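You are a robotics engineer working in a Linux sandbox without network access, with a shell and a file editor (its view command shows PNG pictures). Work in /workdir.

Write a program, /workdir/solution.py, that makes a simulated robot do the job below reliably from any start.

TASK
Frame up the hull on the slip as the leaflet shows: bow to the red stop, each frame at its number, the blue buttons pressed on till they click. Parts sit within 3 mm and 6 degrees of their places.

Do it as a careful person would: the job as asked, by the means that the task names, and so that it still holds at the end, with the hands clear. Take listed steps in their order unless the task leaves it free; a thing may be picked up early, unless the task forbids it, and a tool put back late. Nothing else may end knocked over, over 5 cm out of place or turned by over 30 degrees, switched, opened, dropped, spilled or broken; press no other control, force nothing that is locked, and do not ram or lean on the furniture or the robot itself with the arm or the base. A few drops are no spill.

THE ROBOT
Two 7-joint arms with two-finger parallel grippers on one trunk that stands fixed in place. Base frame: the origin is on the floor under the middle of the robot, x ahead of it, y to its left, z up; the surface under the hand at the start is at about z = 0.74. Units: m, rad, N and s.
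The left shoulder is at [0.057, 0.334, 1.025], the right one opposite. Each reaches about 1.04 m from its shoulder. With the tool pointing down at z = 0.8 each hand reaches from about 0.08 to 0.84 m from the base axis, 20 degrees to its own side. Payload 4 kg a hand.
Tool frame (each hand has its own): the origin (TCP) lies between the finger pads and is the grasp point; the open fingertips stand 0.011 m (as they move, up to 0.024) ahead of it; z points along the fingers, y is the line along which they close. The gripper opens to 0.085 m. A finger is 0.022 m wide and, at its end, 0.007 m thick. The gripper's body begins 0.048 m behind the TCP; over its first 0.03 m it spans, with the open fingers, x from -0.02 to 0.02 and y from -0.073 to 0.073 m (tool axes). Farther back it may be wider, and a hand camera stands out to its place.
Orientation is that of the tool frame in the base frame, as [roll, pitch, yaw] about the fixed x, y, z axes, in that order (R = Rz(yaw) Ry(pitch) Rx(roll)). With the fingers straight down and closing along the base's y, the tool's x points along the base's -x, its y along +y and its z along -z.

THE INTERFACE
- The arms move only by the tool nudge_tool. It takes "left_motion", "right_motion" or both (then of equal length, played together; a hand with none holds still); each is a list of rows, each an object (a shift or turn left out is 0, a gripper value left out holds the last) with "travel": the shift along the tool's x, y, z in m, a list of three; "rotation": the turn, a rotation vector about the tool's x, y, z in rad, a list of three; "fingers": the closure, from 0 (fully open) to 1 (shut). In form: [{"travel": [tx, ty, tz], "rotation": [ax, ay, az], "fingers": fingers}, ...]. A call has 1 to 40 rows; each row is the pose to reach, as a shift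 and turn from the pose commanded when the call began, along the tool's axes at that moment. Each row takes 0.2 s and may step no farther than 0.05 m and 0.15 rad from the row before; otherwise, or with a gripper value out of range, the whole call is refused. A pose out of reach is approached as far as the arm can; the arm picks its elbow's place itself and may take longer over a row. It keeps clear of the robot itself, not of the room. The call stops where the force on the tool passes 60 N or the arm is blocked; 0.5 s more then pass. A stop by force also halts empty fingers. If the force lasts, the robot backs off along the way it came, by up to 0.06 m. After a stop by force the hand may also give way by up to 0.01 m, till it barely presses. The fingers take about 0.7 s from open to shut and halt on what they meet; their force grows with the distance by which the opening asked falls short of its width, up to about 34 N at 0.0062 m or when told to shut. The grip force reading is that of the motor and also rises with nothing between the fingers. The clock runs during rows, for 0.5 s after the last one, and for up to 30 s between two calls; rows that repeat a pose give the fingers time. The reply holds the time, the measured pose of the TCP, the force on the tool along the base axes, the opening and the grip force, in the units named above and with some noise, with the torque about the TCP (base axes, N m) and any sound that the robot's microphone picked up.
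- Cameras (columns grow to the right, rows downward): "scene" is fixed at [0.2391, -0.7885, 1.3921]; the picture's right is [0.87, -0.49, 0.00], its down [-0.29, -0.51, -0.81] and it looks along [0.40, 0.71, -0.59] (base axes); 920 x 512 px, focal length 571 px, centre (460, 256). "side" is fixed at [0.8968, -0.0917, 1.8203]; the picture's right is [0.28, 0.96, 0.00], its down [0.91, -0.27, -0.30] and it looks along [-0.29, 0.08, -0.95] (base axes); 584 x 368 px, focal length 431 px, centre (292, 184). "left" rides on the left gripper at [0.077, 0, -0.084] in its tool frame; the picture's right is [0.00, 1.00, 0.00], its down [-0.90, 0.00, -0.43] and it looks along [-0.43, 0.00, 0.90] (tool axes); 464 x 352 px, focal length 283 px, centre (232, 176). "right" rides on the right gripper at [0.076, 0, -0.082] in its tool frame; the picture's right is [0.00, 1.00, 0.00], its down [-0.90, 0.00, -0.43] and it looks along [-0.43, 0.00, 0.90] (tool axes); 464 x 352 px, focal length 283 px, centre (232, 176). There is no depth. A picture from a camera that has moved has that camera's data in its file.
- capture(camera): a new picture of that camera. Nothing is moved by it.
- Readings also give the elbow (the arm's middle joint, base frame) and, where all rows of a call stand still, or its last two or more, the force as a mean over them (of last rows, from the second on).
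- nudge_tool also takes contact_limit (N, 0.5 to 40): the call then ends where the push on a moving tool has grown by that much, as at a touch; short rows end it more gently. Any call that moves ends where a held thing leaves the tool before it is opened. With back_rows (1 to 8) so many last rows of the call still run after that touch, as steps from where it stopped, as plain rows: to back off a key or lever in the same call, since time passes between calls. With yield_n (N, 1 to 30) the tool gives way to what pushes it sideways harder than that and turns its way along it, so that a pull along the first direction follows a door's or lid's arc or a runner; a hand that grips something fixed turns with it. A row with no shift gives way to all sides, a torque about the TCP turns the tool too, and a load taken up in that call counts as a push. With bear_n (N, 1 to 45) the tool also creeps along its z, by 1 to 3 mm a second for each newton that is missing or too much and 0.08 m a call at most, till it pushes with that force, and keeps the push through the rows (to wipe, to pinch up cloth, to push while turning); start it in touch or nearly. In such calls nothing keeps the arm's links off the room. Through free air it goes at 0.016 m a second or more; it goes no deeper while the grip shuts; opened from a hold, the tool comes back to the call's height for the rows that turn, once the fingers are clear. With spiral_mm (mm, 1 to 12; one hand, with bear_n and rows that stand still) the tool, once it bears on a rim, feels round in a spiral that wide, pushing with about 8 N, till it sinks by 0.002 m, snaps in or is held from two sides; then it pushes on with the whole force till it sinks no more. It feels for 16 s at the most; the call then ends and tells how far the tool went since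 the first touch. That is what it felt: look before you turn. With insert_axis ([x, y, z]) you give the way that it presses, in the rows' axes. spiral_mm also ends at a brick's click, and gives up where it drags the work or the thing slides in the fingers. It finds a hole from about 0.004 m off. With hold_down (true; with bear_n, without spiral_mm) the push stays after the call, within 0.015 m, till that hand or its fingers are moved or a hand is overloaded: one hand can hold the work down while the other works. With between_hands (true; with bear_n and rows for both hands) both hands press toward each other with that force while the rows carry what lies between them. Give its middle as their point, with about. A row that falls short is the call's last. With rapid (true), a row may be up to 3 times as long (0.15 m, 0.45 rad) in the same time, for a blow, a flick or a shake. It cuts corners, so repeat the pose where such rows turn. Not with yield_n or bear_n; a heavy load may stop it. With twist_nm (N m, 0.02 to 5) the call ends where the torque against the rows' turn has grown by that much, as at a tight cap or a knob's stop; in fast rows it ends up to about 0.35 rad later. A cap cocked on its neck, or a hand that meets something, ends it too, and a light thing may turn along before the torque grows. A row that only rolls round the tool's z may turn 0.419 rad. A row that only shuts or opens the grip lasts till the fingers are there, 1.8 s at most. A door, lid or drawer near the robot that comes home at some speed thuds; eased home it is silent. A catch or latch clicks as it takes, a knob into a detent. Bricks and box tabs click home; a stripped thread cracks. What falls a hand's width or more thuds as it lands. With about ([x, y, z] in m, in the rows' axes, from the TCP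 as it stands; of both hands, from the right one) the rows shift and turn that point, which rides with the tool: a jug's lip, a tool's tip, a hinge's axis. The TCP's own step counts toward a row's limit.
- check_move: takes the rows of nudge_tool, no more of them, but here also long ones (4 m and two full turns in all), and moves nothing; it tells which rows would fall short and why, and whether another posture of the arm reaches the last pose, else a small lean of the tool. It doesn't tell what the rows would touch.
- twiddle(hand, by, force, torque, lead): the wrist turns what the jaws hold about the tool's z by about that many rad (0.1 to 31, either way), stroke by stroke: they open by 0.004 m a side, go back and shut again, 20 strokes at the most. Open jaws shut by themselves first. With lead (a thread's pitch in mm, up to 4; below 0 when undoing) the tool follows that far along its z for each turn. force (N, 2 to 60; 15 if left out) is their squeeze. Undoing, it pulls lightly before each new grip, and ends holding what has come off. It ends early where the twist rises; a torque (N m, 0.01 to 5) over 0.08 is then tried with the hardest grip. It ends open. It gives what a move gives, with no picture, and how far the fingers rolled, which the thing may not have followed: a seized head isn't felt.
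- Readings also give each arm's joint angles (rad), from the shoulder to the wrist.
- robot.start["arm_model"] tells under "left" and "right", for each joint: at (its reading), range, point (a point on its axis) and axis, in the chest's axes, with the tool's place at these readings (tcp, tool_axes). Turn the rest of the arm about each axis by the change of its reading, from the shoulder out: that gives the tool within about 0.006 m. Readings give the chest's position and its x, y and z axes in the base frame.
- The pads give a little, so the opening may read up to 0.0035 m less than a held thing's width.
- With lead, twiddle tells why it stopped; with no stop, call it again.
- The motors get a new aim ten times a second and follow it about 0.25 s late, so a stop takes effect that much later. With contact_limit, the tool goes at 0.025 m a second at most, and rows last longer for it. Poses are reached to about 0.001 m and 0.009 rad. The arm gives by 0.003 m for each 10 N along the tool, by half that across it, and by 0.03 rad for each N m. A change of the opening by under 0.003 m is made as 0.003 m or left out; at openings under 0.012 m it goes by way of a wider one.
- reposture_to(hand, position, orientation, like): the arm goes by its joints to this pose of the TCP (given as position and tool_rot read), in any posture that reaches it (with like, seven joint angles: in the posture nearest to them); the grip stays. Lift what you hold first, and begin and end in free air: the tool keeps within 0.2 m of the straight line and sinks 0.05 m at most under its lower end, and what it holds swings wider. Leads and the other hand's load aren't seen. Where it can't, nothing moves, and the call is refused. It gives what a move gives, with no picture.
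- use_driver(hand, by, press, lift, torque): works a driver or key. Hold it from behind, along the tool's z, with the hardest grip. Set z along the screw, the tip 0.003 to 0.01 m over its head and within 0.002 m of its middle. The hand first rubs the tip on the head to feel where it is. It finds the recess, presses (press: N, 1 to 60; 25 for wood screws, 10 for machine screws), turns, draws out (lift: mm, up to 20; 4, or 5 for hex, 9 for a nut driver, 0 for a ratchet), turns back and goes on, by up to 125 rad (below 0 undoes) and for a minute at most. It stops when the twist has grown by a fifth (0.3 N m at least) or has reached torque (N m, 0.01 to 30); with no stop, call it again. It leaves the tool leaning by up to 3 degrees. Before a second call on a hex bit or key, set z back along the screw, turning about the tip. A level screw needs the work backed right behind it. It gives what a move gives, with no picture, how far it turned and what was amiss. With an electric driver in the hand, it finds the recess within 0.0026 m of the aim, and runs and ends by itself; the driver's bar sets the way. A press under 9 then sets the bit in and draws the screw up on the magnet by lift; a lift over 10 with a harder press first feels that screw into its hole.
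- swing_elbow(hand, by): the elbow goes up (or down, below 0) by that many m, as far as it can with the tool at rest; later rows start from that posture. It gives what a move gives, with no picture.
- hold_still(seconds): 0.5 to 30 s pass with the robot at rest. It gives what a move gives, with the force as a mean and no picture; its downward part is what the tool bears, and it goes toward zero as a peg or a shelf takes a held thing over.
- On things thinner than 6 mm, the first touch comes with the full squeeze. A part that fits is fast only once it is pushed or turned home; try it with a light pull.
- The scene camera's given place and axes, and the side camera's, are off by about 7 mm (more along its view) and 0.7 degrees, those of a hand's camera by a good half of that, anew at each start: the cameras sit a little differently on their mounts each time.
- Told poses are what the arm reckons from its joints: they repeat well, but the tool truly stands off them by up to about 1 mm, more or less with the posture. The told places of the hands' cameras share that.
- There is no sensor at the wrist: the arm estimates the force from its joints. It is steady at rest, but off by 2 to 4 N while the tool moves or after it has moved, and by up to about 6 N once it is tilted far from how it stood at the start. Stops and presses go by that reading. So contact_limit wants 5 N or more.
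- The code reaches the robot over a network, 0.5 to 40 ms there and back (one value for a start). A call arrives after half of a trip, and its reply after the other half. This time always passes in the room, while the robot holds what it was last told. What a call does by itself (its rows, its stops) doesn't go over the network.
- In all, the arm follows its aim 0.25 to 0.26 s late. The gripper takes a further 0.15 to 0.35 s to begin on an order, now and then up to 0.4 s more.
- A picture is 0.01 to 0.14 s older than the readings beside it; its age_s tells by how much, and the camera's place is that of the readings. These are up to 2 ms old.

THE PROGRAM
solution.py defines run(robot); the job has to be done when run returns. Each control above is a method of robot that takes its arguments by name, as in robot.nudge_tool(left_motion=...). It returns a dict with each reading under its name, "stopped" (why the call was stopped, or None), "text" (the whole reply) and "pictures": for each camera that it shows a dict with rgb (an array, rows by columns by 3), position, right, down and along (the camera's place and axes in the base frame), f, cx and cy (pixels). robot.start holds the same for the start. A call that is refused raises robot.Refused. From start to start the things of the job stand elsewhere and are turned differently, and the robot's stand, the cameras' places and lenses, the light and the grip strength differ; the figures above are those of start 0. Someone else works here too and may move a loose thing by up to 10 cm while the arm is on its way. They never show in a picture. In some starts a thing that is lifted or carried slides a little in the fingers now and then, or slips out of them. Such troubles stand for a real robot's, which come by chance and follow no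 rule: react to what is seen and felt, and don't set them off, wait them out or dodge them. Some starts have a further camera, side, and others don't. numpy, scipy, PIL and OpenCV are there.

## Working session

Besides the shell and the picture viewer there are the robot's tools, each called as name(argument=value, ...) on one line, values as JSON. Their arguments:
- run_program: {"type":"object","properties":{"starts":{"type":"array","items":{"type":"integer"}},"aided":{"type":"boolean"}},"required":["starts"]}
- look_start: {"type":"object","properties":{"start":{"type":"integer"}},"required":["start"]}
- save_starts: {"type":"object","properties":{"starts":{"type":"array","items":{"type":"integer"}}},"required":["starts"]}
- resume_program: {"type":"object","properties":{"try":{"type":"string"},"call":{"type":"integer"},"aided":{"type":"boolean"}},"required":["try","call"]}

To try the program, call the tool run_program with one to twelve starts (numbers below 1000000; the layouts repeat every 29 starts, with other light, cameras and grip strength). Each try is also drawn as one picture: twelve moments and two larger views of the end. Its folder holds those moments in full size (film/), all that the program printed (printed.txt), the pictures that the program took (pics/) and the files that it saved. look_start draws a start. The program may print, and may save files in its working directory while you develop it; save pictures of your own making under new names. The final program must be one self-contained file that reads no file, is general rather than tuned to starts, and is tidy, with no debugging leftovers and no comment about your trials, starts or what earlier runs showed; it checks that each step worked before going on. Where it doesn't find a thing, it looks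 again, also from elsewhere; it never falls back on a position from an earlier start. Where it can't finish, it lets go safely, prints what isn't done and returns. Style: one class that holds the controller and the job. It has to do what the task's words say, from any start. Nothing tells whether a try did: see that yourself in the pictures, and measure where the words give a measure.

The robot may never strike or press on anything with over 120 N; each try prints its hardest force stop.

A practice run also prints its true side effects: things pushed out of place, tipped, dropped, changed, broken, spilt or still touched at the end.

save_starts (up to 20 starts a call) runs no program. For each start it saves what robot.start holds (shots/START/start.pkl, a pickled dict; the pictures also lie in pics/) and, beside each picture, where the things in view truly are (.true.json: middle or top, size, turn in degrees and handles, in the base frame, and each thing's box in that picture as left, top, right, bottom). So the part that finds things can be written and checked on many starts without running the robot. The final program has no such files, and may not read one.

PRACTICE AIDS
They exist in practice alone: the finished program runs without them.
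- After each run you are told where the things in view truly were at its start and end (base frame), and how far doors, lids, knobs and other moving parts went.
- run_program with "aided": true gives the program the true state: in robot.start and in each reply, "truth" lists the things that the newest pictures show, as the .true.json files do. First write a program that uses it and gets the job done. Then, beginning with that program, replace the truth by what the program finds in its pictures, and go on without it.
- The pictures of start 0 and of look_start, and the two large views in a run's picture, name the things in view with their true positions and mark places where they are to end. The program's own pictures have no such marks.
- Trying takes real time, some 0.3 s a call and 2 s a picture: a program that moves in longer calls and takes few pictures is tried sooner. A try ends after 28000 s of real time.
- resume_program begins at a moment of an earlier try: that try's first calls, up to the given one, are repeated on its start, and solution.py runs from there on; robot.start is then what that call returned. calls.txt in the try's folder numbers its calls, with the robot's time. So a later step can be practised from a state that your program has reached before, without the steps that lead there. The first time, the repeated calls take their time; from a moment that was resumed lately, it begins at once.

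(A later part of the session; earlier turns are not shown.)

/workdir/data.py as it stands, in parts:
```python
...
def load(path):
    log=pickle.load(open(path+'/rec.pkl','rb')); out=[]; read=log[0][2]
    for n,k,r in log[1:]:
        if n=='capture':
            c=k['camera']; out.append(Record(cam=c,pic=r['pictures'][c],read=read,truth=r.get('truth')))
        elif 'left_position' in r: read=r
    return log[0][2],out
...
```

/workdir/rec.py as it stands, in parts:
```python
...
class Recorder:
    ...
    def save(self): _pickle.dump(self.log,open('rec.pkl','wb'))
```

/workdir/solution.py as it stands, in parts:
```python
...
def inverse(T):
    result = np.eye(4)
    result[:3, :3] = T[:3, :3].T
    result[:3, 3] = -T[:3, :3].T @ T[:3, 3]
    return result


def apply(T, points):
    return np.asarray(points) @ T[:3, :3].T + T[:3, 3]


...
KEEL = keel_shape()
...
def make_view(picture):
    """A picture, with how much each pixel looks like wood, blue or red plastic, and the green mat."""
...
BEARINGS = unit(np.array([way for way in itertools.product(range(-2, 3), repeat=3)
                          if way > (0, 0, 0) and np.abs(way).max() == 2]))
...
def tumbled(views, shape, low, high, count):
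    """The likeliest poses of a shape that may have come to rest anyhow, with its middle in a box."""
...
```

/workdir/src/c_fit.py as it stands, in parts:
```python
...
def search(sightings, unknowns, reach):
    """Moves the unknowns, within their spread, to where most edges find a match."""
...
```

```bash
cd /workdir && awk '$2>560 && $2<800' runs/027_start1014/calls.txt | awk '{printf "%s:%s:%s  ", $1,$2,substr($4,1,4)} NR%8==0{print ""}'; echo; ls runs/027_start1014/pics/*.png | xargs -n1 basename | tr '\n' ' '
```

```text
267:560.6:hold  268:560.6:capt  269:561.9:repo  270:562.9:hold  271:562.9:capt  272:565.3:nudg  273:569.0:nudg  274:569.1:capt  
275:570.1:nudg  276:571.0:nudg  277:572.0:nudg  278:574.3:nudg  279:575.6:nudg  280:577.4:nudg  281:579.1:nudg  282:581.4:repo  
283:583.4:nudg  284:591.0:repo  285:591.1:capt  286:591.1:capt  287:592.7:nudg  288:593.6:nudg  289:600.0:nudg  290:601.9:nudg  
291:603.6:nudg  292:605.4:nudg  293:605.4:capt  294:605.4:capt  295:613.7:repo  296:614.8:nudg  297:618.7:repo  298:620.2:nudg  
299:621.2:hold  300:621.3:capt  301:623.8:repo  302:624.8:hold  303:624.9:capt  304:626.5:repo  305:627.5:hold  306:627.5:capt  
307:629.8:nudg  308:633.6:nudg  309:633.6:capt  310:634.6:nudg  311:635.5:nudg  312:637.9:nudg  313:639.6:nudg  314:641.3:nudg  
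315:643.1:nudg  316:646.5:repo  317:648.5:nudg  318:656.0:repo  319:656.0:capt  320:656.1:capt  321:657.7:nudg  322:658.7:nudg  
323:659.6:nudg  324:660.5:nudg  325:661.5:nudg  326:662.4:nudg  327:668.7:nudg  328:670.0:nudg  329:671.8:nudg  330:673.3:nudg  
331:673.3:capt  332:673.4:capt  333:681.5:repo  334:682.6:nudg  335:685.5:repo  336:687.0:nudg  337:688.1:hold  338:688.1:capt  
339:690.1:repo  340:691.1:hold  341:691.1:capt  342:692.4:repo  343:693.5:hold  344:693.5:capt  345:695.5:nudg  346:699.3:nudg  
347:699.3:capt  348:700.3:nudg  349:702.6:nudg  350:704.0:nudg  351:705.5:nudg  352:707.3:nudg  353:710.7:repo  354:712.7:nudg  
355:720.0:repo  356:720.1:capt  357:720.1:capt  358:721.9:nudg  359:722.8:nudg  360:723.8:nudg  361:724.7:nudg  362:731.0:nudg  
363:734.6:nudg  364:734.6:capt  365:734.6:capt  366:742.3:nudg  367:749.5:repo  368:752.4:repo  369:755.1:repo  370:759.9:repo  
371:762.0:nudg  372:769.3:repo  373:769.3:capt  374:769.4:capt  375:777.0:nudg  376:784.2:repo  377:789.0:repo  378:793.9:repo  
379:796.0:nudg  
000_left.png 000_right.png 000_scene.png 000_side.png 006_left.png 010_left.png 014_left.png 020_right.png 024_right.png 028_right.png 033_left.png 038_left.png 043_left.png 048_right.png 053_right.png 058_right.png 065_left.png 068_left.png 071_left.png 075_left.png 089_left.png 090_right.png 099_left.png 100_right.png 107_left.png 111_left.png 114_left.png 117_left.png 129_left.png 130_right.png 139_left.png 140_right.png 146_left.png 150_left.png 153_left.png 156_left.png 166_left.png 167_right.png 177_left.png 178_right.png 185_left.png 188_left.png 191_left.png 194_left.png 208_left.png 211_left.png 214_left.png 217_left.png 221_left.png 225_left.png 228_left.png 231_left.png 234_left.png 244_left.png 245_right.png 256_left.png 257_right.png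 263_left.png 266_left.png 269_left.png 273_left.png 283_left.png 284_right.png 295_left.png 296_right.png 302_left.png 306_left.png 309_left.png 312_left.png 324_left.png 325_right.png 332_left.png 333_right.png 339_left.png 343_left.png 346_left.png 349_left.png 359_left.png 360_right.png 372_left.png 373_right.png 379_left.png 382_left.png 386_left.png 389_left.png 398_left.png 399_right.png 407_left.png 408_right.png 417_left.png 418_right.png 426_left.png 427_right.png 435_left.png 436_right.png 444_left.png 445_right.png 456_left.png 459_left.png 463_left.png 466_left.png 469_left.png 472_left.png 475_left.png 480_right.png 483_right.png 487_left.png 490_left.png 493_left.png 496_left.png 512_left.png 515_left.png 518_left.png 521_left.png 524_left.png 527_left.png 531_left.png 534_left.png 538_left.png 541_left.png 548_left.png 552_left.png 553_right.png 567_right.png 568_left.png 575_right.png 576_left.png 584_right.png 585_left.png 592_right.png 593_left.png 600_right.png 601_left.png 609_right.png 610_left.png 
```

```bash
cd /workdir && cat > cs.py <<'E'
import sys,glob,os,json
from PIL import Image, ImageDraw
def captures(run):
    calls=[l.split() for l in open(f'runs/{run}/calls.txt')]
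    caps=[(int(c[0]),float(c[1])) for c in calls if c[3]=='capture']
    pics=sorted([p for p in glob.glob(f'runs/{run}/pics/*.png') if not os.path.basename(p).startswith('000')],key=lambda p:int(os.path.basename(p).split('_')[0]))
    assert len(caps)==len(pics),(len(caps),len(pics))
    return [(n,t,p) for (n,t),p in zip(caps,pics)]
if __name__=='__main__':
    run=sys.argv[1]; want=[int(a) for a in sys.argv[2:]]
    c=[x for x in captures(run) if x[0] in want]; k=1.35; w,h=int(464*k),int(352*k); n=3 if len(c)>4 else 2
    im=Image.new('RGB',(w*n,h*((len(c)+n-1)//n)))
    for i,(m,t,p) in enumerate(c):
        q=Image.open(p).convert('RGB').point(lambda v:255*(v/255)**0.7).resize((w,h),Image.LANCZOS); ImageDraw.Draw(q).text((4,4),f'{m} {t} {os.path.basename(p)}',fill=(255,0,0)); im.paste(q,((i%n)*w,(i//n)*h))
        print(m,json.load(open(p[:-3]+'json'))['position'])
    im.save('tmp/cs.png')
E
python cs.py 027_start1014 331 332 356 357 364 365
```

```text
331 [0.7111, 0.0147, 0.9921]
332 [0.6314, -0.26, 1.0546]
356 [0.7167, -0.0232, 1.0032]
357 [0.6366, -0.297, 1.0552]
364 [0.718, -0.0242, 0.9994]
365 [0.6366, -0.2971, 1.0552]
```

View /workdir/tmp/cs.png

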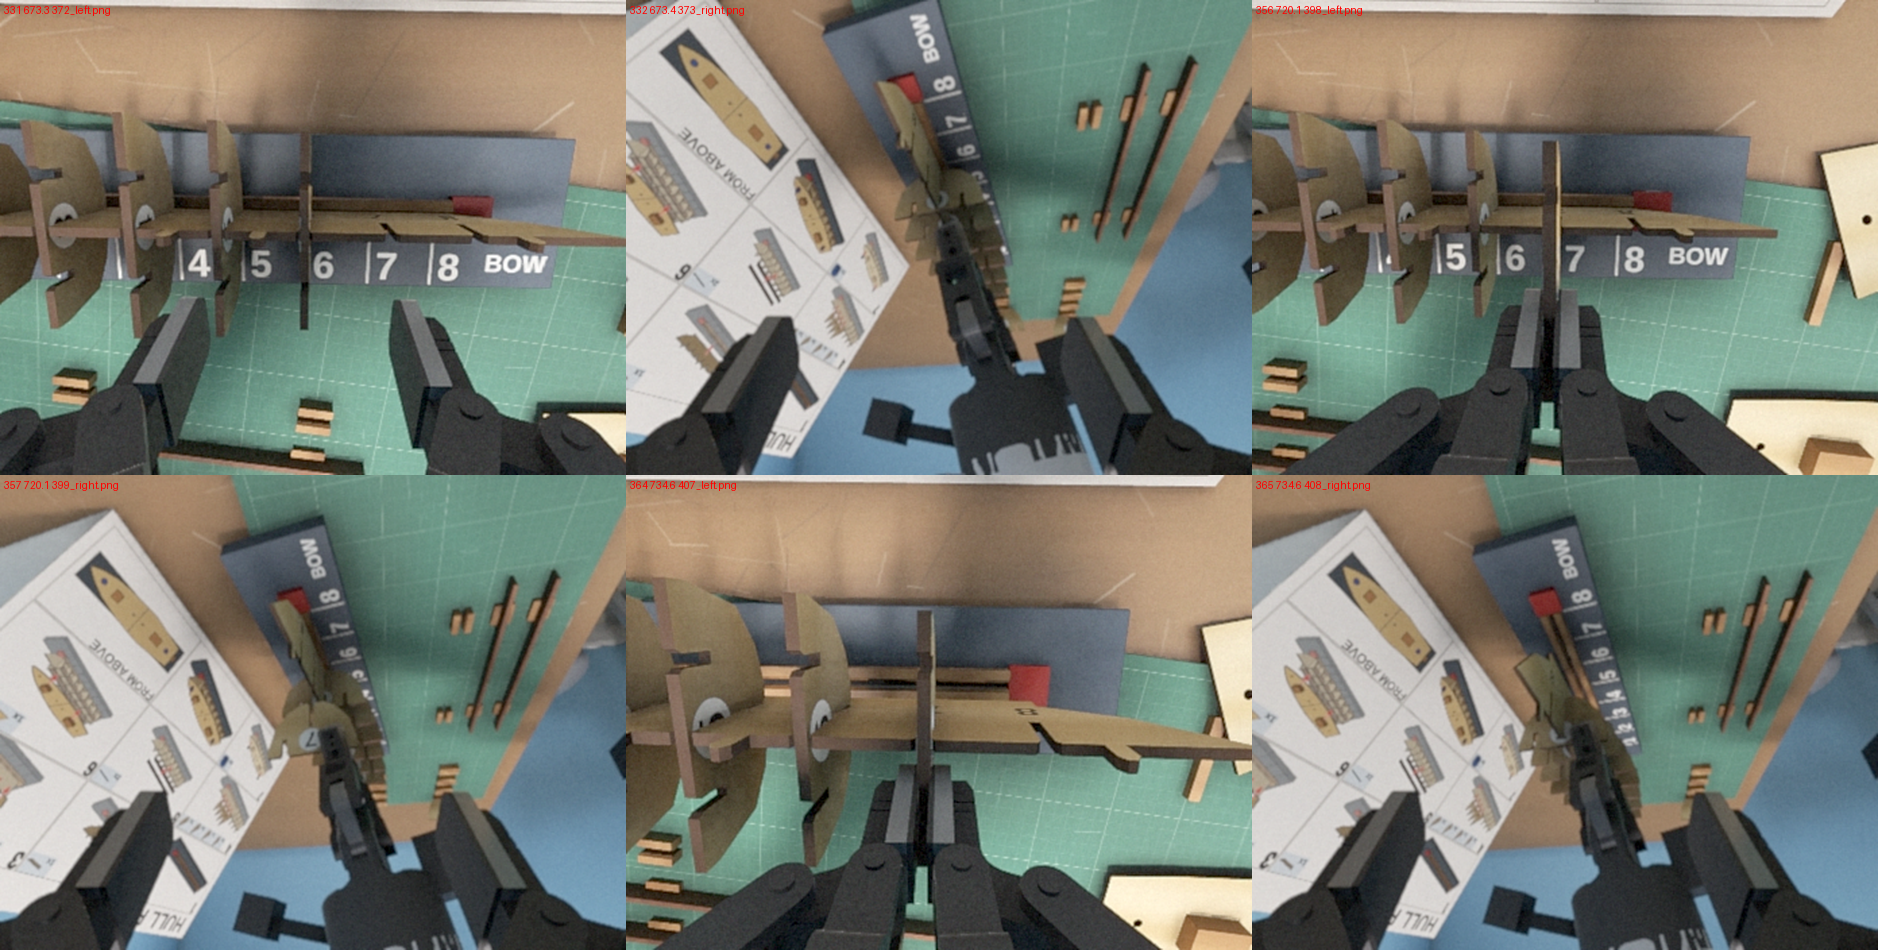

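```bash
cd /workdir && cat > t40.py <<'E'
import resource,time,json,sys
exec(open('solution.py').read())
from cs import captures
from PIL import Image
def view_of(p):
    j=json.load(open(p[:-3]+'json')); j['rgb']=np.asarray(Image.open(p).convert('RGB')); v=make_view(j); v.chain=[inverse(v.told)]; return v
views=[view_of(p) for n,t,p in captures('027_start1017')[-6:]]
print('before',resource.getrusage(0).ru_maxrss/1e3); t=time.process_time()
spot=np.array([0.55,0.06,0.768])
P=tumbled(views,KEEL,spot+(-0.13,-0.13,-0.03),spot+(0.13,0.13,0.11),32)
print(time.process_time()-t,resource.getrusage(0).ru_maxrss/1e3,len(BEARINGS))
for T in P[:5]: print(apply(T,KEEL.middle).round(3),T[2,:3].round(2))
E
OMP_NUM_THREADS=1 python t40.py; grep -l "keel" runs/*/printed.txt | xargs grep -E "DROP keel|keel: it slipped" | head; python cs.py 027_start1014 246 247 285 286 319 320 356 357 | tail -8
```

```text
before 175.944
23.95926637 747.412 49
[0.6   0.058 0.774] [ 0.   -0.98  0.19]
[0.6   0.11  0.774] [0.   0.96 0.29]
[0.628 0.058 0.786] [ 0.09 -0.46 -0.88]
[0.632 0.054 0.774] [-0.05  0.41  0.91]
[0.628 0.054 0.782] [0.05 0.41 0.91]
runs/017_start67/printed.txt:fit_in keel: it slipped out of the fingers
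runs/019_start192/printed.txt:[63] DROP keel 0.18 0.98 [ 0.429 -0.088  0.968] thud
runs/020_start230/printed.txt:[62] DROP keel 0.25 0.74 [0.479 0.062 0.941] thud
runs/020_start252/printed.txt:[65] DROP keel 0.59 0.02 [0.511 0.061 0.92 ] thud
runs/021_start279/printed.txt:[62] DROP keel 0.49 0.31 [ 0.505 -0.076  0.921] thud
runs/023_start717/printed.txt:[65] DROP keel 0.93 0.31 [0.64  0.053 0.848] None
runs/023_start719/printed.txt:[63] DROP keel 0.69 0.10 [0.57  0.06  0.921] thud
runs/024_start707/printed.txt:[64] DROP keel 0.89 0.53 [0.539 0.007 0.856] None
runs/024_start720/printed.txt:fit_in keel: it slipped out of the fingers
runs/027_start1017/printed.txt:fit_in keel: it slipped out of the fingers
247 [0.7254, 0.0932, 0.9886]
285 [0.7293, 0.0557, 0.9911]
286 [0.6268, -0.2213, 1.0561]
319 [0.7125, 0.0155, 1.004]
320 [0.6315, -0.2599, 1.0546]
356 [0.7167, -0.0232, 1.0032]
357 [0.6366, -0.297, 1.0552]
```

```bash
cd /workdir && grep -n "DEV" src/g_robot.py | cut -c1-220; cat tmp/ed.py; grep -h "lowered" runs/02[1-4]*/printed.txt | head -20
```

```text
13:TRACE = False  # DEV
149:        note(control, self.reading["stopped"], self.reading.get("heard", ""))  # DEV
238:            note("split", splits)  # DEV
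309:        self.seen = seen  # DEV
310:        thing.weakest, thing.share = weakest, support(seen)  # DEV
355:        note("slip", np.round([f[0] for f in offers], 2), np.round([f[0] for f in found], 2))  # DEV
381:        show("calibration", seen)  # DEV
382:        note("calibration", f"{support(seen):.2f}", self.slip.T[:3, 3], *(offset(m.expected, m.T) * 1e3 for m in self.mounts.values()))  # DEV
385:        note("mat", self.mat.T[:3, 3], turn_of(self.mat.T) / DEG)  # DEV
413:                    note("    ?", part.name, f"{trial.share:.2f} {trial.weakest:.2f}", self.middle(trial), np.round(turn_of(trial.T) / DEG, 1)) if trial.share > 0.3 and TRACE else 0  # DEV
419:                note("  found", waiting[0].name, f"{share:.2f}", self.middle(trial), np.round(turn_of(trial.T) / DEG, 1))  # DEV
442:                note("  found", waiting[0].name, f"{votes:.1f}", self.middle(trial))  # DEV
459:        note("tumbled", np.round(sorted([one[0] for one in found])[::-1][:12], 2))  # DEV
517:        note("leaflet", np.round(offset(self.mat.T, self.leaflet.T) * 1e3))  # DEV
538:        snapshot(self, part, views, spot)  # DEV
542:        self.last_views = views  # DEV
556:                    self.fit(self.last_views, part, 0.01, 0.01, 3, 0.01, 0.01); show("seek " + part.name, self.seen)  # DEV
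557:                    note("  found", part.name, f"{share:.2f}", self.middle(part), np.round(part.T[2, :3], 2))  # DEV
595:        self.fit(views, button, 0.01, 0.01, 3, 0.01, 0.01); show("examine", self.seen)  # DEV
596:        note("examine", np.round([f[0] for f in found], 2), self.middle(button), button.T[:3, 2])  # DEV
601:        note("ends", np.round([end for end in ends if end[0] > 0.2], 2).tolist())  # DEV
611:        note("identify", *(f"{frame.name[-1]}:{share:.2f}" for frame, share in zip(rivals, shares)))  # DEV
868:        note("NO WATCH")  # DEV
875:        before = self.where(part)  # DEV
878:        show("close " + part.name, self.seen)  # DEV
879:        note("close look", part.name, f"{share:.2f} ({part.share:.2f} {part.weakest:.2f})", np.round(offset(before, self.where(part)) * 1e3, 1))  # DEV
885:        note("pinched", self.gap(hand), self.reading[hand + "_contact_force"], np.round(offset(self.where(part) @ grasp.T, self.tool(hand)) * 1e3, 1))  # DEV
897:        note("=====", part.name, hand, f"cost {take.cost:.1f}", self.reading["clock"])  # DEV
947:        note("push", part.name, hand, stroke, self.middle(part))  # DEV
956:            note("pushed", (self.tool(hand) - tool)[:3, 3], self.reading[hand + "_contact_force"])  # DEV
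1032:        show("observe " + part.name, hull + seen)  # DEV
1033:        note("in hand", part.name, *(f"{support([one]):.2f}" for one in seen), np.round(offset(believed, part.T) * 1e3, 1), len(fits))  # DEV
1046:        note("lengthwise", np.round([f[0] for f in fits], 2), np.round(offset(believed, stringer.T)[0] * 1e3, 1))  # DEV
1051:        before = self.slip.T  # DEV
1056:        note("observe", f"hull {support(hull):.2f} slip", np.round(offset(before, self.slip.T)[[0, 1, 2, 5]] * 1e3, 1), "keel", np.round(offset(self.keel.seat, self.keel.T)[[0, 1, 3]] * 1e3, 1) if part is not self.k
1084:                note("pressed", depth, self.clicks)  # DEV
1094:            note("room", part.name, [int(clash(hand_bodies(tool, self.gap(hand)), self.obstacles(), m * MM)) for m in (1, 0, -0.7)])  # DEV
1099:            note("aimed", np.round((self.tool(hand) - tool)[:3, 3] * 1e3, 1), np.round(offset(tool, self.tool(hand))[3:] * 1e3, 1))  # DEV
1102:            note("lowered", np.round((self.tool(hand) - tool)[:3, 3] * 1e3, 1), self.reading[hand + "_contact_force"])  # DEV
1105:            self.observe(part, hand, watching)  # DEV
1137:        note("seated", part.name, f"{share:.2f} {shift / MM:.1f} mm {turn / DEG:.1f} deg")  # DEV
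1153:            note("blocker", blocker.name)  # DEV
1177:        note("takes", len(takes), np.round(sorted(take.risk for take in takes)[:5], 1))  # DEV
1246:        note("inspect", f"lean {self.lean() / DEG if self.keel.seated else 0:.1f}", *(f"{thing.name}:{support([one for one in seen if one.chain[-1] is thing]):.2f}" for thing in self.hull()))  # DEV
1247:        show("inspect", seen)  # DEV
1258:                note("check", part.name, f"{share:.2f}", np.round(offset(seat, part.T) * 1e3, 1))  # DEV
import sys
def sub(path, old, new, count=1):
    s=open(path).read()
    if s.count(old)<1 or (count==1 and s.count(old)>1): print('!!',path,s.count(old),repr(old[:70])); return
    open(path,'w').write(s.replace(old,new))
def cut(path,start,end,new):
    s=open(path).read(); i=s.index(start); j=s.index(end,i+len(start)); open(path,'w').write(s[:i]+new+s[j:])
A,B,C,D,E,F,G=['/workdir/src/'+n+'.py' for n in 'a_head b_shapes c_fit d_find e_kin f_plan g_robot'.split()]
[132] lowered [0.1 0.4 0.2] [-0.1, -2.7, 1.2]
[168] lowered [ 0.4 -0.1 -0. ] [-0.2, 0.6, 1.9]
[240] lowered [-0.1  0.3  0. ] [-0.2, 1.9, 3.5]
[316] lowered [-0.3  0.2 -0.3] [-0.3, -2.5, 2.5]
[385] lowered [ 0.4 -0.3  0.3] [-0.1, 0.9, 3.4]
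[457] lowered [ 0.1 -0.4  0. ] [-0.6, 0.6, 3.5]
[523] lowered [ 0.4  0.  -0.1] [1.0, -0.6, 0.6]
[615] lowered [-0.1  0.  -0.1] [0.7, -1.8, 2.6]
[686] lowered [ 0.8 -0.1 25.5] [-1.2, -0.7, -0.6]
[696] lowered [0.4 0.  0.2] [-0.1, -1.2, 2.1]
[770] lowered [ 0.5 -0.3  0.1] [1.4, -0.3, 0.2]
[805] lowered [-0.4  0.4 -0.6] [-0.4, 1.0, 0.8]
[879] lowered [-0.  -0.1  0.1] [-2.1, -0.8, 1.4]
[952] lowered [ 0.3 -0.1  0. ] [0.0, -2.3, 1.2]
[1048] lowered [0.8 0.2 1.8] [1.0, -0.2, 5.2]
[1181] lowered [ 0.4 -1.  -0.5] [0.4, -2.4, 1.6]
[77] lowered [-0.1 -0.2  0.4] [0.4, -0.2, 2.8]
[153] lowered [-0.6  0.2 -0.4] [0.0, 0.0, 6.5]
[188] lowered [ 0.2 -0.5 -0.2] [-1.0, -0.3, 5.0]
[258] lowered [-0.   0.  -0.1] [0.7, -0.7, 5.0]
```

```bash
cd /workdir && cat > t41.py <<'E'
import glob,re,collections
import numpy as np
rows=[]
for f in sorted(glob.glob('runs/01[5-9]*/printed.txt')+glob.glob('runs/02*/printed.txt')):
    L=open(f).read().split('\n'); name=None
    for i,l in enumerate(L):
        m=re.search(r'in hand (keel|frame \d|\w+ \w+) (.*)',l)
        if m: name=m.group(1); ih=m.group(2)
        m=re.search(r'\[(\d+)\] lowered \[(.*?)\] (.*)',l)
        if m:
            v=np.array(m.group(2).split(),float); nxt=[x for x in L[i+1:i+8] if 'in hand' in x or 'seated' in x][:1]
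            rows.append((f[5:-12],m.group(1),name,v[2],m.group(3),ih,nxt[0][-62:] if nxt else ''))
for kind in ('keel','frame','stringer','deck','button'):
    z=np.array([r[3] for r in rows if kind in r[2]]); print(kind,len(z),np.histogram(z,[-9,-1,-0.5,0,0.5,1,1.5,2,3,5,10,20,30,99])[0])
for r in rows:
    if r[3]>1.4 and 'button' not in r[2]: print(r[0],r[1],r[2],r[3],r[4],'|',r[5][:52],'|',r[6][-52:])
E
python t41.py | cut -c1-200
```

```text
Traceback (most recent call last):
  File "/workdir/t41.py", line 12, in <module>
    rows.append((f[5:-12],m.group(1),name,v[2],m.group(3),ih,nxt[0][-62:] if nxt else ''))
                                                          ^^
NameError: name 'ih' is not defined. Did you mean: 'i'?
```

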